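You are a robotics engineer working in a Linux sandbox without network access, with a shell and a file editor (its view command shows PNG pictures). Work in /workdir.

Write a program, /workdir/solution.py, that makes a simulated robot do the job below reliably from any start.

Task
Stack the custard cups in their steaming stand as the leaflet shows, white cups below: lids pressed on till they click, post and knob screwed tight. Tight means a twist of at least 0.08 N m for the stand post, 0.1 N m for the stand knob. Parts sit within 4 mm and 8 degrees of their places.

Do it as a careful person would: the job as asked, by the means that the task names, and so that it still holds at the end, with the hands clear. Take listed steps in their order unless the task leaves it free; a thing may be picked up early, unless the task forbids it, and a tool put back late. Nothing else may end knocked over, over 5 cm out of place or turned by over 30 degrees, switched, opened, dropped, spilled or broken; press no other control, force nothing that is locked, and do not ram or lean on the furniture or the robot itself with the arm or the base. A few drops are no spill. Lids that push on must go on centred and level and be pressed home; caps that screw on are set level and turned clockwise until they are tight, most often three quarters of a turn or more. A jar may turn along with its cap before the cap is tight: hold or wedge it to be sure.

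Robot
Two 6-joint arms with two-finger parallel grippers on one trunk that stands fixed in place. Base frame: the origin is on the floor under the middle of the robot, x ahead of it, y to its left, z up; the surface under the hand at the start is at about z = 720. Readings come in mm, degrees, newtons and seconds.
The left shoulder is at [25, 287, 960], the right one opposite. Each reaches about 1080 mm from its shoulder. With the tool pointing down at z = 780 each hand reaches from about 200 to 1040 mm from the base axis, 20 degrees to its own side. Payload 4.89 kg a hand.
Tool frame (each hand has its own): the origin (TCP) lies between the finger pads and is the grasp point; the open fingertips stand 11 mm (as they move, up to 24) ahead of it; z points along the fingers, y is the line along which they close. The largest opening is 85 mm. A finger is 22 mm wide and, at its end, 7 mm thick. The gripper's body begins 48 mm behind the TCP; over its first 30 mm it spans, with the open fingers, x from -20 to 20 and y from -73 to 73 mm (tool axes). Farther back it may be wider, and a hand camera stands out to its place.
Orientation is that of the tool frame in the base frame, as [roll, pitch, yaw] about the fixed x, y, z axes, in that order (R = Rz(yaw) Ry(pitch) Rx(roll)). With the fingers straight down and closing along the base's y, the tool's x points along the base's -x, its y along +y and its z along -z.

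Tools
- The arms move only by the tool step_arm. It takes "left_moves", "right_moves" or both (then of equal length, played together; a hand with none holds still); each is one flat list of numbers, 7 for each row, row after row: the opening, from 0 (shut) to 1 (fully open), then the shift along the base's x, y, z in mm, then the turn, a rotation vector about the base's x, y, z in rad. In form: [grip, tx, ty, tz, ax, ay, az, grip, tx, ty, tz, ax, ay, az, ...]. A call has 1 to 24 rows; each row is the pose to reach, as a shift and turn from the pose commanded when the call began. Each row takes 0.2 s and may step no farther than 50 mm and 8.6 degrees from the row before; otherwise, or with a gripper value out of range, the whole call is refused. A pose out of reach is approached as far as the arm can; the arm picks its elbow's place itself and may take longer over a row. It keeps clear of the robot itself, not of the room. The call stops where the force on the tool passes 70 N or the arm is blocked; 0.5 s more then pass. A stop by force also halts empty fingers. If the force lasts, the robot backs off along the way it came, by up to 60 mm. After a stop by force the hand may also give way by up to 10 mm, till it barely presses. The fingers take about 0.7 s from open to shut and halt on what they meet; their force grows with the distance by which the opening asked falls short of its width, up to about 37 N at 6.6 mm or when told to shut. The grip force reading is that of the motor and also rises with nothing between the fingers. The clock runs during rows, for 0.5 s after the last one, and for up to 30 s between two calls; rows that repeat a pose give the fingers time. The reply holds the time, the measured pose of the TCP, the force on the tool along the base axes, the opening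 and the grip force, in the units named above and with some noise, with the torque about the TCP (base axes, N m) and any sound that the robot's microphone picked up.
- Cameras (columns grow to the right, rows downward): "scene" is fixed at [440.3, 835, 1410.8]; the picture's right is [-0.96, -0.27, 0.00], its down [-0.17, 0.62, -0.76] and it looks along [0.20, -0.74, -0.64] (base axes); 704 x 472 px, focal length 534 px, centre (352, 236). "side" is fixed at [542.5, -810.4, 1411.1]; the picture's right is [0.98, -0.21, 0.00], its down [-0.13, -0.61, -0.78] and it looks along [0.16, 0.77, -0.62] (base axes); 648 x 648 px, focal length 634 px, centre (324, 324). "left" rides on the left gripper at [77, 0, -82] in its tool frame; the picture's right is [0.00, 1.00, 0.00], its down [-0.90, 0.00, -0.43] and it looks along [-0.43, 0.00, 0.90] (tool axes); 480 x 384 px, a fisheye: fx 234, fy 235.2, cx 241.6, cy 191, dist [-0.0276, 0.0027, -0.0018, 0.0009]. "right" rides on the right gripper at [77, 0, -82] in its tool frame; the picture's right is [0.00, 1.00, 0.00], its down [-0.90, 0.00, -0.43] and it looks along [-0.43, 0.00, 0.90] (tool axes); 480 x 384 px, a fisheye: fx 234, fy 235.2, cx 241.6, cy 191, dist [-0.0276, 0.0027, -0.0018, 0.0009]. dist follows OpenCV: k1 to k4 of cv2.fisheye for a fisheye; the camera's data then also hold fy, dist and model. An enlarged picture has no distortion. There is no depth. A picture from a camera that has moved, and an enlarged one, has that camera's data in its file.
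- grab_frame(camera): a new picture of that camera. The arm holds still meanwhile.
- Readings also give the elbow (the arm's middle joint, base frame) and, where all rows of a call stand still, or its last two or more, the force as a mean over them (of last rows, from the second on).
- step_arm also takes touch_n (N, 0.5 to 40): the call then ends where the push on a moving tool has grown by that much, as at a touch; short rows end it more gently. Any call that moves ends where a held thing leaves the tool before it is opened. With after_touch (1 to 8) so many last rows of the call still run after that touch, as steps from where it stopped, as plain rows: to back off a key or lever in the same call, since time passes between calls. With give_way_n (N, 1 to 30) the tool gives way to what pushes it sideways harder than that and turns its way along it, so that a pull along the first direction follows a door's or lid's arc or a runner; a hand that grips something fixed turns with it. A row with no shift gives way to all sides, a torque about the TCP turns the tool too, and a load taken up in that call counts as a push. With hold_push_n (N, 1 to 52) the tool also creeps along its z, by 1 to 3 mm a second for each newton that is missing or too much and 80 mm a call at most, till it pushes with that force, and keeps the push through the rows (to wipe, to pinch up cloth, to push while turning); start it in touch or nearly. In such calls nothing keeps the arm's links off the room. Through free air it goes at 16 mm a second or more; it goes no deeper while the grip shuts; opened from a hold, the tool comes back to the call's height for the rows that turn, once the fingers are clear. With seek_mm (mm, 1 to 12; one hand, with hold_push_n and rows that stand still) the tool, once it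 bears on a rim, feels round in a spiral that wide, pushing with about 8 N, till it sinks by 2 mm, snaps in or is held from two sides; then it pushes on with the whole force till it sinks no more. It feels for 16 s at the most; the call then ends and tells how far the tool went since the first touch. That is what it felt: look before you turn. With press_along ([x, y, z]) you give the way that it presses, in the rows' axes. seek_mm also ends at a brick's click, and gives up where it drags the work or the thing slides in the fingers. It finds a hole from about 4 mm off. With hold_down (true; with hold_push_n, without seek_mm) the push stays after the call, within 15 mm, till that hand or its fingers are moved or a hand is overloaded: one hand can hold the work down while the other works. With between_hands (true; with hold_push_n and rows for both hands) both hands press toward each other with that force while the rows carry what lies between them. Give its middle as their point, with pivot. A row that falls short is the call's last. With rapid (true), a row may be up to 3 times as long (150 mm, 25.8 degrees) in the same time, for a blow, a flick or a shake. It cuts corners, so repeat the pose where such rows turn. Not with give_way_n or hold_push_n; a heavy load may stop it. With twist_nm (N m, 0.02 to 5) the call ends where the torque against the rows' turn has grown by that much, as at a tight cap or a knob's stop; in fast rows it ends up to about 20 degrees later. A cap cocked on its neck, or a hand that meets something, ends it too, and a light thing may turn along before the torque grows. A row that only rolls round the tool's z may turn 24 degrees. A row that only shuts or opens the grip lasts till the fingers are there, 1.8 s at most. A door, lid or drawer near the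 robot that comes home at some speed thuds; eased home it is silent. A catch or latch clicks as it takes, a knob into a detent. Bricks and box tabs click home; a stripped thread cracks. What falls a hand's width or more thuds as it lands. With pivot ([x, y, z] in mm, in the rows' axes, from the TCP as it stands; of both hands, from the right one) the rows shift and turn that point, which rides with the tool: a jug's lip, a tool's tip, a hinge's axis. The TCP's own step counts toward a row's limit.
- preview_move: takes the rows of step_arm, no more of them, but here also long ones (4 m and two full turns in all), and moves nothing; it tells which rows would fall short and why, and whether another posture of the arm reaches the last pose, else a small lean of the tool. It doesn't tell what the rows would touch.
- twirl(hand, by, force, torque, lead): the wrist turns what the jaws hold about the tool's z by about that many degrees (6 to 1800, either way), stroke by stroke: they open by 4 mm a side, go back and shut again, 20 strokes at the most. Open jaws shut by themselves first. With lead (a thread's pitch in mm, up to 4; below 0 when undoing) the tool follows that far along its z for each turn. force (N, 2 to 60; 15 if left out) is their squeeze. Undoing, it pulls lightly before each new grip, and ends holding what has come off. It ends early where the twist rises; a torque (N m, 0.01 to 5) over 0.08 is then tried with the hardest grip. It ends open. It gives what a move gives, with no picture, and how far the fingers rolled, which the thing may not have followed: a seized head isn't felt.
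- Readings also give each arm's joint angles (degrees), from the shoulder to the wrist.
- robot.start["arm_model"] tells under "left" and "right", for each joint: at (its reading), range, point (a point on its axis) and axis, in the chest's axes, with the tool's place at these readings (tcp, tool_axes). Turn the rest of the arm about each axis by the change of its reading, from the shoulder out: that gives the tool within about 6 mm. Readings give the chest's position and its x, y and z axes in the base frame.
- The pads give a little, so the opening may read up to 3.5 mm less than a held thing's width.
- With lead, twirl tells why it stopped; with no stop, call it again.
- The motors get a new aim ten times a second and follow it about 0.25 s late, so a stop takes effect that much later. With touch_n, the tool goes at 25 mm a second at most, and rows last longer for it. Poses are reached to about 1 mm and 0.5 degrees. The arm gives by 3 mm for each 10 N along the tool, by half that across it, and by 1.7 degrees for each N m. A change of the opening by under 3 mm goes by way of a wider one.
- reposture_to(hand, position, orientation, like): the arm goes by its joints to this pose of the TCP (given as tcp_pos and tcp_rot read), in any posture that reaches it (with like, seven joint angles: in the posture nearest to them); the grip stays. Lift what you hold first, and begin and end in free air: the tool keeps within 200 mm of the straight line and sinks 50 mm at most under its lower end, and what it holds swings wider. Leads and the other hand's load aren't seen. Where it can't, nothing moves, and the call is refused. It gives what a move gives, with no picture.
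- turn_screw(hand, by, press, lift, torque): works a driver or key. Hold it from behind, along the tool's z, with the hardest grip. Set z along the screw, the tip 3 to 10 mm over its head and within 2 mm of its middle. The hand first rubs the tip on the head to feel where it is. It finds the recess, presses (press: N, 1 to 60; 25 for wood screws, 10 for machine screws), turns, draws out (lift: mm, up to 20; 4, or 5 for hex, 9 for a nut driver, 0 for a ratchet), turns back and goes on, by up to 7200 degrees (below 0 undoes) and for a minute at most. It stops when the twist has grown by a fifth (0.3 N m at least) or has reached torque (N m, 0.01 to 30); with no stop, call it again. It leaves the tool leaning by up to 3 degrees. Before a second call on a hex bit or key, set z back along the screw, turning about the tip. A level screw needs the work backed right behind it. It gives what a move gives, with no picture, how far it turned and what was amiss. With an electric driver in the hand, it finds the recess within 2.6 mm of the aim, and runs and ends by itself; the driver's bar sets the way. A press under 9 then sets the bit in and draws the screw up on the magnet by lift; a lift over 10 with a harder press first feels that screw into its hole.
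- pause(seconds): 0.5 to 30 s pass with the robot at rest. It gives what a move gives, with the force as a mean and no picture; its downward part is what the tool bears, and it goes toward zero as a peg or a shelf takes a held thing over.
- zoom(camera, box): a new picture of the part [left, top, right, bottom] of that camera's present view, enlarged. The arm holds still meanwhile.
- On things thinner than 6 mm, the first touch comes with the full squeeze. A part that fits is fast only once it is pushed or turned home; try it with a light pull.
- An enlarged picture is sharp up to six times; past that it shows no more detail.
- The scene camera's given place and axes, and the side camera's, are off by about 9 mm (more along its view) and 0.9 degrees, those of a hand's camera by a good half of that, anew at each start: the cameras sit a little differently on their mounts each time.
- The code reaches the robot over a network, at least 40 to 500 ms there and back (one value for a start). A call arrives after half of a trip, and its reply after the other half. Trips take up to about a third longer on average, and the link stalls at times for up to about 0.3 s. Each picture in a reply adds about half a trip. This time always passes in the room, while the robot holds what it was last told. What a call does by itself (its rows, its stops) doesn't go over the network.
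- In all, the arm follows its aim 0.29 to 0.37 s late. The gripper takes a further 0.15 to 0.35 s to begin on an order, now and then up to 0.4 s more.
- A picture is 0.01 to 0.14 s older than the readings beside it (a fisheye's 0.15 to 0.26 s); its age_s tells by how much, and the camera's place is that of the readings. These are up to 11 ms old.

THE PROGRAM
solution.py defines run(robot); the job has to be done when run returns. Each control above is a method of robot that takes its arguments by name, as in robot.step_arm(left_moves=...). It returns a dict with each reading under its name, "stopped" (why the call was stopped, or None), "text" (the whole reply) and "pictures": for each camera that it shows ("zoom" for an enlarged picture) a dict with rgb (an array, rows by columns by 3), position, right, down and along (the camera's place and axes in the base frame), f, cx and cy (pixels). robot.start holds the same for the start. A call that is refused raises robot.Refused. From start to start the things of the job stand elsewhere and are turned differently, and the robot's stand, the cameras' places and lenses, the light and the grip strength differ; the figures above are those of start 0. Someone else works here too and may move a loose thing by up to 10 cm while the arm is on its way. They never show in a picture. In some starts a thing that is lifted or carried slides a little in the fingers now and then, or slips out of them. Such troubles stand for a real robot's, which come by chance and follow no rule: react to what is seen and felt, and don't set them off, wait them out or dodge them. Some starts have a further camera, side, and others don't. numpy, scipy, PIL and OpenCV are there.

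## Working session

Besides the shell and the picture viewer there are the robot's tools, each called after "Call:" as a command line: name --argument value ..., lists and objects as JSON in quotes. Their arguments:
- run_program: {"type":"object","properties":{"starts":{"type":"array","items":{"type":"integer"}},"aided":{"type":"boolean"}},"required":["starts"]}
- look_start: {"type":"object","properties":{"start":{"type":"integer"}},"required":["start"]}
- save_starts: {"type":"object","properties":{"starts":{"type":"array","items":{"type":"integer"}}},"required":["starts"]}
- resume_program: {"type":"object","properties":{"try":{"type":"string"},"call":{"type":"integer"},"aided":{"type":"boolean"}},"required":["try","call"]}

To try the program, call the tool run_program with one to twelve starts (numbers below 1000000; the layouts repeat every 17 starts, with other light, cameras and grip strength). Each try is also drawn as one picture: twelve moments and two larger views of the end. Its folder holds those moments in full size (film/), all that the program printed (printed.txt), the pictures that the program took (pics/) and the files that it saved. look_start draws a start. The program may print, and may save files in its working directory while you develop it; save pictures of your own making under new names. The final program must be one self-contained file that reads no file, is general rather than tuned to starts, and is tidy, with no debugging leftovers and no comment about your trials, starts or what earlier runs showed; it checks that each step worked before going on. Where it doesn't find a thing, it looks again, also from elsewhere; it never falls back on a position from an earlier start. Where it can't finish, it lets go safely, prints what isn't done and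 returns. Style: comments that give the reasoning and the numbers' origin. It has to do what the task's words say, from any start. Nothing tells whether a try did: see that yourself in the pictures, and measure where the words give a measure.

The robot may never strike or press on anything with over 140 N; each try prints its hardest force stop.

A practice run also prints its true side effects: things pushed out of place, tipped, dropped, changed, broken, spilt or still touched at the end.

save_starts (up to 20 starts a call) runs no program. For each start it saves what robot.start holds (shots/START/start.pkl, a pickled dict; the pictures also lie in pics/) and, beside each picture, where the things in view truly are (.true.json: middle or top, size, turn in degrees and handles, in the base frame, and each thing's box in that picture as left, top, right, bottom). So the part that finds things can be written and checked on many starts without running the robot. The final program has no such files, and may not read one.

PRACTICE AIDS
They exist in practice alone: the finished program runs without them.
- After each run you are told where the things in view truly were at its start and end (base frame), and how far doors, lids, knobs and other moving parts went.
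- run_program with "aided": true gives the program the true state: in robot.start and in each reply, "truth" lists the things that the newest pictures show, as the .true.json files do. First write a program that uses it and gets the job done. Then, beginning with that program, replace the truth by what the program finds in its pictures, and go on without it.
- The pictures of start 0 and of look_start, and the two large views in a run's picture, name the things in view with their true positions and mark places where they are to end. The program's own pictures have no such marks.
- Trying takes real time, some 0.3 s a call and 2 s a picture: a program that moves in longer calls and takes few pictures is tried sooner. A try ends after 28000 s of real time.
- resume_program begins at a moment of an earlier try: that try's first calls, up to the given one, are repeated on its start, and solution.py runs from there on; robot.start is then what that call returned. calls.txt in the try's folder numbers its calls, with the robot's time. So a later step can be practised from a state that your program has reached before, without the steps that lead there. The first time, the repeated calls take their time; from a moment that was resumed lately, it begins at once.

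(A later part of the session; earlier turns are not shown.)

Call:
run_program --starts '[34,37,38,40,44,45,47,49,53,58]'

```text
start 34: the program ran to its end; ended at 1305 s after 433 calls; force stops 0; side effects: none; picture: runs/014_start34/film.png
truly, at the start (base frame, mm): stand foot middle [830.0, 53.0, 742.0], turned -91.0 degrees; cup tier middle [839.0, 261.0, 756.0], turned -91.0 degrees; vanilla custard cup middle [826.0, 400.0, 749.0], turned -70.0 degrees; vanilla custard cup middle [694.0, 129.0, 749.0], turned -91.0 degrees; vanilla custard cup middle [604.0, -2.0, 749.0], turned 101.0 degrees; cup tier middle [831.0, -155.0, 756.0], turned -91.0 degrees; chocolate custard cup middle [674.0, -98.0, 749.0], turned -3.0 degrees; chocolate custard cup middle [835.0, -387.0, 747.0], turned -125.0 degrees; chocolate custard cup middle [676.0, -390.0, 746.0], turned 133.0 degrees; drip cover middle [669.0, 391.0, 737.0], turned -91.0 degrees; stand post middle [863.0, -318.0, 799.0], turned -91.0 degrees; cup lid middle [602.0, 253.0, 734.0], turned -120.0 degrees; cup lid middle [586.0, 135.0, 734.0], turned 117.0 degrees; cup lid middle [698.0, 246.0, 734.0], turned 113.0 degrees; cup lid middle [590.0, -97.0, 734.0], turned 166.0 degrees; cup lid middle [604.0, -176.0, 734.0], turned -91.0 degrees
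truly, at the end (base frame, mm): stand foot middle [830.0, 54.0, 742.0], turned -91.0 degrees; cup tier middle [830.0, 55.0, 772.0], turned -96.0 degrees; vanilla custard cup middle [777.0, 61.0, 769.0], turned -86.0 degrees; vanilla custard cup middle [860.0, 98.0, 769.0], turned -67.0 degrees; vanilla custard cup middle [850.0, 5.0, 769.0], turned -34.0 degrees; cup tier middle [830.0, 54.0, 828.0], turned -100.0 degrees; chocolate custard cup middle [864.0, 94.0, 825.0], turned 68.0 degrees; chocolate custard cup middle [778.0, 62.0, 825.0], turned -83.0 degrees; chocolate custard cup middle [849.0, 3.0, 825.0], turned -137.0 degrees; drip cover middle [830.0, 53.0, 865.0], turned -101.0 degrees; stand post middle [830.0, 54.0, 816.0], turned -68.0 degrees; cup lid middle [850.0, 5.0, 788.0], turned -140.0 degrees; cup lid middle [860.0, 98.0, 788.0], turned 137.0 degrees; cup lid middle [777.0, 61.0, 788.0], turned 113.0 degrees; cup lid middle [849.0, 3.0, 844.0], turned 157.0 degrees; cup lid middle [864.0, 94.0, 844.0], turned -11.0 degrees
105 Setback with 3 parts stacked: the white cup does not sit in its place
381 Setback with 17 parts stacked: the fingers did not close on the knob
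433 stacked 18 cpu 269

start 37: the program ran to its end; ended at 321 s after 86 calls; force stops 0; side effects: custard tier0 is still touched; picture: runs/014_start37/film.png
truly, at the start (base frame, mm): stand foot middle [875.0, 108.0, 742.0], turned -88.0 degrees; cup tier middle [875.0, 316.0, 756.0], turned -88.0 degrees; vanilla custard cup middle [734.0, 230.0, 749.0], turned 167.0 degrees; vanilla custard cup middle [846.0, 450.0, 749.0], turned 87.0 degrees; vanilla custard cup middle [738.0, 85.0, 749.0], turned -88.0 degrees; cup tier middle [873.0, -84.0, 756.0], turned -177.0 degrees; chocolate custard cup middle [734.0, -16.0, 749.0], turned -169.0 degrees; chocolate custard cup middle [821.0, -249.0, 749.0], turned -98.0 degrees; chocolate custard cup middle [852.0, -408.0, 741.0], turned -149.0 degrees; drip cover middle [698.0, 438.0, 737.0], turned -88.0 degrees; stand post middle [925.0, -261.0, 799.0], turned -88.0 degrees; cup lid middle [649.0, 267.0, 734.0], turned -88.0 degrees; cup lid middle [651.0, 175.0, 734.0], turned -88.0 degrees; cup lid middle [611.0, 77.0, 733.0], turned 43.0 degrees; cup lid middle [656.0, -20.0, 734.0], turned 81.0 degrees; cup lid middle [643.0, -145.0, 734.0], turned 24.0 degrees
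truly, at the end (base frame, mm): stand foot middle [875.0, 108.0, 742.0], turned -88.0 degrees; cup tier middle [486.0, 561.0, 1061.0], turned -87.0 degrees; vanilla custard cup middle [734.0, 230.0, 749.0], turned 167.0 degrees; vanilla custard cup middle [846.0, 450.0, 749.0], turned 87.0 degrees; vanilla custard cup middle [738.0, 85.0, 749.0], turned -88.0 degrees; cup tier middle [873.0, -84.0, 756.0], turned -177.0 degrees; chocolate custard cup middle [734.0, -16.0, 749.0], turned -169.0 degrees; chocolate custard cup middle [821.0, -249.0, 749.0], turned -98.0 degrees; chocolate custard cup middle [852.0, -408.0, 741.0], turned -149.0 degrees; drip cover middle [698.0, 438.0, 737.0], turned -88.0 degrees; stand post middle [875.0, 108.0, 816.0], turned -56.0 degrees; cup lid middle [649.0, 267.0, 734.0], turned -88.0 degrees; cup lid middle [651.0, 175.0, 734.0], turned -88.0 degrees; cup lid middle [611.0, 77.0, 733.0], turned 43.0 degrees; cup lid middle [656.0, -20.0, 734.0], turned 81.0 degrees; cup lid middle [643.0, -145.0, 734.0], turned 24.0 degrees
79 Setback with 2 parts stacked: the tier is not in the fingers as it was
80 Setback with 2 parts stacked: the tier cannot be set down as it is held
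81 Setback with 2 parts stacked: the tier cannot be set down as it is held
82 Setback with 2 parts stacked: the tier cannot be set down as it is held
83 Setback with 2 parts stacked: the tier cannot be set down as it is held
83 Not done: stack the tier, stack the white cup, stack the white cup, stack the white cup, stack the yellow lid, stack the yellow lid, stack the yellow lid, stack the tier,
86 stacked 2 cpu 73

start 38: the program ran to its end; ended at 375 s after 100 calls; force stops 0; side effects: custard tier0 is still touched; picture: runs/014_start38/film.png
truly, at the start (base frame, mm): stand foot middle [928.0, 140.0, 742.0], turned -90.0 degrees; cup tier middle [933.0, 348.0, 756.0], turned -90.0 degrees; vanilla custard cup middle [790.0, 305.0, 749.0], turned -90.0 degrees; vanilla custard cup middle [790.0, 213.0, 749.0], turned -90.0 degrees; vanilla custard cup middle [700.0, 300.0, 749.0], turned 166.0 degrees; cup tier middle [933.0, -68.0, 756.0], turned -90.0 degrees; chocolate custard cup middle [769.0, 17.0, 749.0], turned 89.0 degrees; chocolate custard cup middle [1044.0, -269.0, 746.0], turned 148.0 degrees; chocolate custard cup middle [780.0, 91.0, 749.0], turned -66.0 degrees; drip cover middle [760.0, 475.0, 737.0], turned -90.0 degrees; stand post middle [968.0, -230.0, 799.0], turned -90.0 degrees; cup lid middle [914.0, 490.0, 734.0], turned -59.0 degrees; cup lid middle [673.0, 223.0, 734.0], turned 1.0 degrees; cup lid middle [670.0, 126.0, 734.0], turned -146.0 degrees; cup lid middle [673.0, 9.0, 734.0], turned 41.0 degrees; cup lid middle [802.0, -102.0, 734.0], turned 77.0 degrees
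truly, at the end (base frame, mm): stand foot middle [890.0, 150.0, 742.0], turned -89.0 degrees; cup tier middle [484.0, 560.0, 1059.0], turned -89.0 degrees; vanilla custard cup middle [790.0, 305.0, 749.0], turned -90.0 degrees; vanilla custard cup middle [790.0, 213.0, 749.0], turned -90.0 degrees; vanilla custard cup middle [700.0, 300.0, 749.0], turned 166.0 degrees; cup tier middle [933.0, -68.0, 756.0], turned -90.0 degrees; chocolate custard cup middle [769.0, 17.0, 749.0], turned 89.0 degrees; chocolate custard cup middle [1044.0, -269.0, 746.0], turned 148.0 degrees; chocolate custard cup middle [780.0, 91.0, 749.0], turned -66.0 degrees; drip cover middle [760.0, 475.0, 737.0], turned -90.0 degrees; stand post middle [890.0, 150.0, 816.0], turned -57.0 degrees; cup lid middle [914.0, 490.0, 734.0], turned -59.0 degrees; cup lid middle [673.0, 223.0, 734.0], turned 1.0 degrees; cup lid middle [670.0, 126.0, 734.0], turned -146.0 degrees; cup lid middle [673.0, 9.0, 734.0], turned 41.0 degrees; cup lid middle [802.0, -102.0, 734.0], turned 77.0 degrees
93 Setback with 2 parts stacked: the tier is not in the fingers as it was
94 Setback with 2 parts stacked: the tier cannot be set down as it is held
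95 Setback with 2 parts stacked: the tier cannot be set down as it is held
96 Setback with 2 parts stacked: the tier cannot be set down as it is held
97 Setback with 2 parts stacked: the tier cannot be set down as it is held
97 Not done: stack the tier, stack the white cup, stack the white cup, stack the white cup, stack the yellow lid, stack the yellow lid, stack the yellow lid, stack the tier,
100 stacked 2 cpu 82

start 40: the program ran to its end; ended at 1601 s after 512 calls; force stops 0; side effects: none; picture: runs/014_start40/film.png
truly, at the start (base frame, mm): stand foot middle [528.0, 190.0, 742.0], turned -90.0 degrees; cup tier middle [533.0, 398.0, 756.0], turned -90.0 degrees; vanilla custard cup middle [407.0, 353.0, 749.0], turned -92.0 degrees; vanilla custard cup middle [395.0, 428.0, 749.0], turned -5.0 degrees; vanilla custard cup middle [394.0, 197.0, 749.0], turned 93.0 degrees; cup tier middle [533.0, -18.0, 756.0], turned -90.0 degrees; chocolate custard cup middle [383.0, 103.0, 749.0], turned -2.0 degrees; chocolate custard cup middle [390.0, -43.0, 749.0], turned -90.0 degrees; chocolate custard cup middle [624.0, -156.0, 749.0], turned 1.0 degrees; drip cover middle [341.0, 558.0, 737.0], turned -1.0 degrees; stand post middle [568.0, -180.0, 799.0], turned -90.0 degrees; cup lid middle [273.0, 341.0, 734.0], turned 167.0 degrees; cup lid middle [306.0, 263.0, 734.0], turned -90.0 degrees; cup lid middle [293.0, 176.0, 734.0], turned -180.0 degrees; cup lid middle [265.0, 84.0, 734.0], turned 125.0 degrees; cup lid middle [301.0, -128.0, 734.0], turned 42.0 degrees
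truly, at the end (base frame, mm): stand foot middle [528.0, 190.0, 742.0], turned -91.0 degrees; cup tier middle [528.0, 190.0, 772.0], turned -100.0 degrees; vanilla custard cup middle [546.0, 140.0, 769.0], turned -91.0 degrees; vanilla custard cup middle [476.0, 200.0, 769.0], turned -33.0 degrees; vanilla custard cup middle [562.0, 229.0, 769.0], turned 113.0 degrees; cup tier middle [529.0, 190.0, 828.0], turned -99.0 degrees; chocolate custard cup middle [477.0, 199.0, 825.0], turned 21.0 degrees; chocolate custard cup middle [547.0, 141.0, 825.0], turned -81.0 degrees; chocolate custard cup middle [562.0, 231.0, 825.0], turned 29.0 degrees; drip cover middle [527.0, 189.0, 865.0], turned -61.0 degrees; stand post middle [528.0, 190.0, 816.0], turned -57.0 degrees; cup lid middle [476.0, 200.0, 788.0], turned 7.0 degrees; cup lid middle [546.0, 140.0, 788.0], turned -110.0 degrees; cup lid middle [562.0, 229.0, 788.0], turned -122.0 degrees; cup lid middle [477.0, 199.0, 844.0], turned 167.0 degrees; cup lid middle [547.0, 141.0, 844.0], turned 53.0 degrees
41 Setback with 1 parts stacked: the teal lid did not stay where it was seen
70 Setback with 1 parts stacked: the teal lid did not stay where it was seen
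99 Setback with 1 parts stacked: the teal lid did not stay where it was seen
128 Setback with 1 parts stacked: the teal lid did not stay where it was seen
512 stacked 18 cpu 349

start 44: the program ran to its end; ended at 395 s after 102 calls; force stops 0; side effects: custard tier0 is still touched; picture: runs/014_start44/film.png
truly, at the start (base frame, mm): stand foot middle [928.0, 190.0, 742.0], turned -90.0 degrees; cup tier middle [933.0, 398.0, 756.0], turned -90.0 degrees; vanilla custard cup middle [792.0, 372.0, 749.0], turned -173.0 degrees; vanilla custard cup middle [795.0, 298.0, 749.0], turned -173.0 degrees; vanilla custard cup middle [785.0, -147.0, 749.0], turned -16.0 degrees; cup tier middle [933.0, -18.0, 756.0], turned -90.0 degrees; chocolate custard cup middle [788.0, -38.0, 749.0], turned 90.0 degrees; chocolate custard cup middle [674.0, -210.0, 749.0], turned 178.0 degrees; chocolate custard cup middle [1038.0, -207.0, 747.0], turned 85.0 degrees; drip cover middle [746.0, 590.0, 737.0], turned 98.0 degrees; stand post middle [968.0, -180.0, 799.0], turned -90.0 degrees; cup lid middle [708.0, 340.0, 734.0], turned 58.0 degrees; cup lid middle [677.0, 239.0, 734.0], turned 148.0 degrees; cup lid middle [675.0, 139.0, 734.0], turned -147.0 degrees; cup lid middle [787.0, 128.0, 734.0], turned -2.0 degrees; cup lid middle [671.0, 12.0, 734.0], turned -97.0 degrees
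truly, at the end (base frame, mm): stand foot middle [898.0, 208.0, 742.0], turned -90.0 degrees; cup tier middle [485.0, 560.0, 1060.0], turned -89.0 degrees; vanilla custard cup middle [792.0, 372.0, 749.0], turned -173.0 degrees; vanilla custard cup middle [795.0, 298.0, 749.0], turned -173.0 degrees; vanilla custard cup middle [785.0, -147.0, 749.0], turned -16.0 degrees; cup tier middle [933.0, -18.0, 756.0], turned -90.0 degrees; chocolate custard cup middle [788.0, -38.0, 749.0], turned 90.0 degrees; chocolate custard cup middle [674.0, -210.0, 749.0], turned 178.0 degrees; chocolate custard cup middle [1039.0, -207.0, 747.0], turned 85.0 degrees; drip cover middle [746.0, 590.0, 737.0], turned 98.0 degrees; stand post middle [898.0, 208.0, 816.0], turned -57.0 degrees; cup lid middle [708.0, 340.0, 734.0], turned 58.0 degrees; cup lid middle [677.0, 239.0, 734.0], turned 148.0 degrees; cup lid middle [675.0, 139.0, 734.0], turned -147.0 degrees; cup lid middle [787.0, 128.0, 734.0], turned -2.0 degrees; cup lid middle [671.0, 12.0, 734.0], turned -97.0 degrees
95 Setback with 2 parts stacked: the tier is not in the fingers as it was
96 Setback with 2 parts stacked: the tier cannot be set down as it is held
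97 Setback with 2 parts stacked: the tier cannot be set down as it is held
98 Setback with 2 parts stacked: the tier cannot be set down as it is held
99 Setback with 2 parts stacked: the tier cannot be set down as it is held
99 Not done: stack the tier, stack the white cup, stack the white cup, stack the white cup, stack the yellow lid, stack the yellow lid, stack the yellow lid, stack the tier,
102 stacked 2 cpu 81

start 45: the program ran to its end; ended at 1214 s after 400 calls; force stops 0; side effects: none; picture: runs/014_start45/film.png
truly, at the start (base frame, mm): stand foot middle [778.0, 240.0, 742.0], turned -90.0 degrees; cup tier middle [783.0, 448.0, 756.0], turned -90.0 degrees; vanilla custard cup middle [640.0, 405.0, 749.0], turned -90.0 degrees; vanilla custard cup middle [640.0, 313.0, 749.0], turned -90.0 degrees; vanilla custard cup middle [640.0, 221.0, 749.0], turned -90.0 degrees; cup tier middle [783.0, 32.0, 756.0], turned -90.0 degrees; chocolate custard cup middle [623.0, 128.0, 749.0], turned -49.0 degrees; chocolate custard cup middle [614.0, -181.0, 749.0], turned -60.0 degrees; chocolate custard cup middle [725.0, -223.0, 741.0], turned -134.0 degrees; drip cover middle [632.0, 671.0, 737.0], turned 51.0 degrees; stand post middle [818.0, -130.0, 799.0], turned -90.0 degrees; cup lid middle [556.0, 405.0, 734.0], turned -90.0 degrees; cup lid middle [556.0, 313.0, 734.0], turned -90.0 degrees; cup lid middle [544.0, 233.0, 734.0], turned -167.0 degrees; cup lid middle [512.0, 133.0, 733.0], turned 176.0 degrees; cup lid middle [609.0, -77.0, 734.0], turned -113.0 degrees
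truly, at the end (base frame, mm): stand foot middle [780.0, 241.0, 742.0], turned -92.0 degrees; cup tier middle [780.0, 240.0, 772.0], turned -94.0 degrees; vanilla custard cup middle [811.0, 284.0, 769.0], turned -84.0 degrees; vanilla custard cup middle [804.0, 194.0, 769.0], turned -115.0 degrees; vanilla custard cup middle [727.0, 243.0, 769.0], turned -85.0 degrees; cup tier middle [780.0, 241.0, 828.0], turned -96.0 degrees; chocolate custard cup middle [812.0, 283.0, 825.0], turned -15.0 degrees; chocolate custard cup middle [802.0, 193.0, 825.0], turned -46.0 degrees; chocolate custard cup middle [728.0, 246.0, 825.0], turned -71.0 degrees; drip cover middle [780.0, 240.0, 865.0], turned 6.0 degrees; stand post middle [780.0, 241.0, 816.0], turned -62.0 degrees; cup lid middle [727.0, 243.0, 788.0], turned -143.0 degrees; cup lid middle [811.0, 284.0, 788.0], turned -113.0 degrees; cup lid middle [804.0, 194.0, 788.0], turned 163.0 degrees; cup lid middle [802.0, 193.0, 844.0], turned 156.0 degrees; cup lid middle [728.0, 246.0, 844.0], turned -83.0 degrees
24 Setback with 1 parts stacked: the teal lid did not stay where it was seen
271 Setback with 12 parts stacked: the brown cup slipped out of the fingers
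400 stacked 18 cpu 257

start 47: the program ran to its end; ended at 1190 s after 375 calls; force stops 0; side effects: none; picture: runs/014_start47/film.png
truly, at the start (base frame, mm): stand foot middle [828.0, 40.0, 742.0], turned -90.0 degrees; cup tier middle [833.0, 248.0, 756.0], turned -90.0 degrees; vanilla custard cup middle [690.0, 205.0, 749.0], turned -90.0 degrees; vanilla custard cup middle [690.0, 113.0, 749.0], turned -90.0 degrees; vanilla custard cup middle [690.0, 21.0, 749.0], turned -90.0 degrees; cup tier middle [833.0, -168.0, 756.0], turned -90.0 degrees; chocolate custard cup middle [690.0, -101.0, 749.0], turned -90.0 degrees; chocolate custard cup middle [835.0, -409.0, 745.0], turned -123.0 degrees; chocolate custard cup middle [701.0, -311.0, 749.0], turned 112.0 degrees; drip cover middle [621.0, 413.0, 737.0], turned 131.0 degrees; stand post middle [868.0, -330.0, 799.0], turned -90.0 degrees; cup lid middle [580.0, 239.0, 734.0], turned 54.0 degrees; cup lid middle [570.0, 111.0, 734.0], turned -78.0 degrees; cup lid middle [585.0, 13.0, 734.0], turned 153.0 degrees; cup lid middle [606.0, -101.0, 734.0], turned -90.0 degrees; cup lid middle [658.0, -404.0, 732.0], turned 134.0 degrees
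truly, at the end (base frame, mm): stand foot middle [828.0, 40.0, 742.0], turned -90.0 degrees; cup tier middle [829.0, 40.0, 772.0], turned -99.0 degrees; vanilla custard cup middle [776.0, 47.0, 769.0], turned -99.0 degrees; vanilla custard cup middle [847.0, -10.0, 769.0], turned -49.0 degrees; vanilla custard cup middle [863.0, 81.0, 769.0], turned -58.0 degrees; cup tier middle [829.0, 40.0, 828.0], turned -101.0 degrees; chocolate custard cup middle [864.0, 80.0, 825.0], turned -46.0 degrees; chocolate custard cup middle [777.0, 49.0, 825.0], turned -85.0 degrees; chocolate custard cup middle [845.0, -10.0, 825.0], turned -179.0 degrees; drip cover middle [827.0, 39.0, 865.0], turned 93.0 degrees; stand post middle [828.0, 40.0, 816.0], turned -74.0 degrees; cup lid middle [776.0, 47.0, 788.0], turned 43.0 degrees; cup lid middle [863.0, 81.0, 788.0], turned -40.0 degrees; cup lid middle [847.0, -10.0, 788.0], turned -168.0 degrees; cup lid middle [864.0, 80.0, 844.0], turned -50.0 degrees; cup lid middle [777.0, 49.0, 844.0], turned 164.0 degrees
375 stacked 18 cpu 199

start 49: the program ran to its end; ended at 378 s after 94 calls; force stops 0; side effects: custard tier0 is still touched; picture: runs/014_start49/film.png
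truly, at the start (base frame, mm): stand foot middle [828.0, 140.0, 742.0], turned -90.0 degrees; cup tier middle [833.0, 348.0, 756.0], turned -90.0 degrees; vanilla custard cup middle [700.0, 295.0, 749.0], turned 136.0 degrees; vanilla custard cup middle [690.0, 213.0, 749.0], turned -90.0 degrees; vanilla custard cup middle [678.0, 147.0, 749.0], turned -2.0 degrees; cup tier middle [833.0, -68.0, 756.0], turned -90.0 degrees; chocolate custard cup middle [689.0, -78.0, 749.0], turned 55.0 degrees; chocolate custard cup middle [668.0, -283.0, 749.0], turned 1.0 degrees; chocolate custard cup middle [823.0, -356.0, 741.0], turned 55.0 degrees; drip cover middle [660.0, 475.0, 737.0], turned -90.0 degrees; stand post middle [868.0, -230.0, 799.0], turned -90.0 degrees; cup lid middle [565.0, 319.0, 734.0], turned 35.0 degrees; cup lid middle [576.0, 217.0, 734.0], turned 92.0 degrees; cup lid middle [563.0, 126.0, 733.0], turned -114.0 degrees; cup lid middle [565.0, -1.0, 734.0], turned 5.0 degrees; cup lid middle [588.0, -94.0, 734.0], turned -75.0 degrees
truly, at the end (base frame, mm): stand foot middle [828.0, 140.0, 742.0], turned -90.0 degrees; cup tier middle [480.0, 559.0, 1056.0], turned -87.0 degrees; vanilla custard cup middle [700.0, 295.0, 749.0], turned 136.0 degrees; vanilla custard cup middle [690.0, 213.0, 749.0], turned -90.0 degrees; vanilla custard cup middle [678.0, 147.0, 749.0], turned -2.0 degrees; cup tier middle [833.0, -68.0, 756.0], turned -90.0 degrees; chocolate custard cup middle [689.0, -78.0, 749.0], turned 55.0 degrees; chocolate custard cup middle [668.0, -283.0, 749.0], turned 1.0 degrees; chocolate custard cup middle [823.0, -356.0, 741.0], turned 55.0 degrees; drip cover middle [660.0, 475.0, 737.0], turned -90.0 degrees; stand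 post middle [828.0, 140.0, 816.0], turned -57.0 degrees; cup lid middle [565.0, 319.0, 734.0], turned 35.0 degrees; cup lid middle [576.0, 217.0, 734.0], turned 92.0 degrees; cup lid middle [563.0, 126.0, 733.0], turned -114.0 degrees; cup lid middle [564.0, -1.0, 734.0], turned 5.0 degrees; cup lid middle [588.0, -94.0, 734.0], turned -75.0 degrees
73 Setback with 2 parts stacked: the tier is not where it was seen
88 Setback with 2 parts stacked: the tier is not in the fingers as it was
89 Setback with 2 parts stacked: the tier cannot be set down as it is held
90 Setback with 2 parts stacked: the tier cannot be set down as it is held
91 Setback with 2 parts stacked: the tier cannot be set down as it is held
91 Not done: stack the tier, stack the white cup, stack the white cup, stack the white cup, stack the yellow lid, stack the yellow lid, stack the yellow lid, stack the tier,
94 stacked 2 cpu 110

start 53: the program ran to its end; ended at 657 s after 226 calls; force stops 0; side effects: none; picture: runs/014_start53/film.png
truly, at the start (base frame, mm): stand foot middle [878.0, 40.0, 742.0], turned -90.0 degrees; cup tier middle [883.0, 248.0, 756.0], turned -90.0 degrees; vanilla custard cup middle [740.0, 205.0, 749.0], turned -90.0 degrees; vanilla custard cup middle [740.0, 113.0, 749.0], turned -90.0 degrees; vanilla custard cup middle [740.0, 21.0, 749.0], turned -90.0 degrees; cup tier middle [899.0, -147.0, 756.0], turned -89.0 degrees; chocolate custard cup middle [660.0, -11.0, 749.0], turned 94.0 degrees; chocolate custard cup middle [746.0, -98.0, 749.0], turned -5.0 degrees; chocolate custard cup middle [1058.0, -272.0, 741.0], turned 15.0 degrees; drip cover middle [677.0, 466.0, 737.0], turned -46.0 degrees; stand post middle [918.0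, -330.0, 799.0], turned -90.0 degrees; cup lid middle [633.0, 216.0, 734.0], turned 35.0 degrees; cup lid middle [658.0, 72.0, 734.0], turned 82.0 degrees; cup lid middle [638.0, -198.0, 734.0], turned 116.0 degrees; cup lid middle [662.0, -86.0, 734.0], turned 171.0 degrees; cup lid middle [761.0, -411.0, 731.0], turned -113.0 degrees
truly, at the end (base frame, mm): stand foot middle [850.0, 68.0, 742.0], turned -91.0 degrees; cup tier middle [851.0, 67.0, 772.0], turned -97.0 degrees; vanilla custard cup middle [882.0, 109.0, 769.0], turned 12.0 degrees; vanilla custard cup middle [872.0, 18.0, 769.0], turned -17.0 degrees; vanilla custard cup middle [798.0, 74.0, 769.0], turned 23.0 degrees; cup tier middle [899.0, -147.0, 756.0], turned -89.0 degrees; chocolate custard cup middle [660.0, -11.0, 749.0], turned 94.0 degrees; chocolate custard cup middle [746.0, -98.0, 749.0], turned -5.0 degrees; chocolate custard cup middle [1058.0, -272.0, 741.0], turned 15.0 degrees; drip cover middle [677.0, 466.0, 737.0], turned -46.0 degrees; stand post middle [850.0, 68.0, 816.0], turned -60.0 degrees; cup lid middle [633.0, 216.0, 734.0], turned 35.0 degrees; cup lid middle [882.0, 109.0, 788.0], turned 123.0 degrees; cup lid middle [872.0, 18.0, 788.0], turned 106.0 degrees; cup lid middle [662.0, -86.0, 734.0], turned 171.0 degrees; cup lid middle [761.0, -411.0, 731.0], turned -113.0 degrees
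182 Setback with 7 parts stacked: the left arm was stopped: it fell short of its goal
190 Setback with 8 parts stacked: the left arm was stopped: it fell short of its goal
198 Setback with 8 parts stacked: the left arm was stopped: it fell short of its goal
206 Setback with 8 parts stacked: the left arm was stopped: it fell short of its goal
214 Setback with 8 parts stacked: the left arm was stopped: it fell short of its goal
222 Setback with 8 parts stacked: the left arm was stopped: it fell short of its goal
222 Not done: press home the yellow lid, stack the yellow lid, stack the tier, stack the brown cup, stack the brown cup, stack the brown cup, stack the teal lid, stack the te
226 stacked 8 cpu 124

start 58: the program ran to its end; ended at 1135 s after 371 calls; force stops 0; side effects: none; picture: runs/014_start58/film.png
truly, at the start (base frame, mm): stand foot middle [940.0, 143.0, 742.0], turned -90.0 degrees; cup tier middle [945.0, 351.0, 756.0], turned -90.0 degrees; vanilla custard cup middle [797.0, 342.0, 749.0], turned -120.0 degrees; vanilla custard cup middle [802.0, 216.0, 749.0], turned -90.0 degrees; vanilla custard cup middle [802.0, 124.0, 749.0], turned -90.0 degrees; cup tier middle [945.0, -65.0, 756.0], turned -90.0 degrees; chocolate custard cup middle [802.0, 2.0, 749.0], turned -90.0 degrees; chocolate custard cup middle [918.0, -203.0, 749.0], turned -173.0 degrees; chocolate custard cup middle [961.0, -276.0, 749.0], turned 93.0 degrees; drip cover middle [740.0, 512.0, 737.0], turned -108.0 degrees; stand post middle [980.0, -227.0, 799.0], turned -90.0 degrees; cup lid middle [684.0, 322.0, 734.0], turned 141.0 degrees; cup lid middle [718.0, 216.0, 734.0], turned -90.0 degrees; cup lid middle [713.0, 114.0, 734.0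], turned 90.0 degrees; cup lid middle [718.0, 2.0, 734.0], turned -90.0 degrees; cup lid middle [757.0, -89.0, 734.0], turned -159.0 degrees
truly, at the end (base frame, mm): stand foot middle [912.0, 171.0, 742.0], turned -89.0 degrees; cup tier middle [912.0, 171.0, 772.0], turned -95.0 degrees; vanilla custard cup middle [942.0, 214.0, 769.0], turned -28.0 degrees; vanilla custard cup middle [935.0, 124.0, 769.0], turned -104.0 degrees; vanilla custard cup middle [860.0, 176.0, 769.0], turned -44.0 degrees; cup tier middle [912.0, 171.0, 828.0], turned -98.0 degrees; chocolate custard cup middle [945.0, 213.0, 825.0], turned -58.0 degrees; chocolate custard cup middle [931.0, 121.0, 825.0], turned -111.0 degrees; chocolate custard cup middle [860.0, 178.0, 825.0], turned 124.0 degrees; drip cover middle [912.0, 170.0, 865.0], turned -137.0 degrees; stand post middle [912.0, 171.0, 816.0], turned -58.0 degrees; cup lid middle [942.0, 214.0, 788.0], turned 161.0 degrees; cup lid middle [935.0, 124.0, 788.0], turned -131.0 degrees; cup lid middle [860.0, 176.0, 788.0], turned 109.0 degrees; cup lid middle [931.0, 121.0, 844.0], turned -113.0 degrees; cup lid middle [945.0, 213.0, 844.0], turned -110.0 degrees
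371 stacked 18 cpu 199
```

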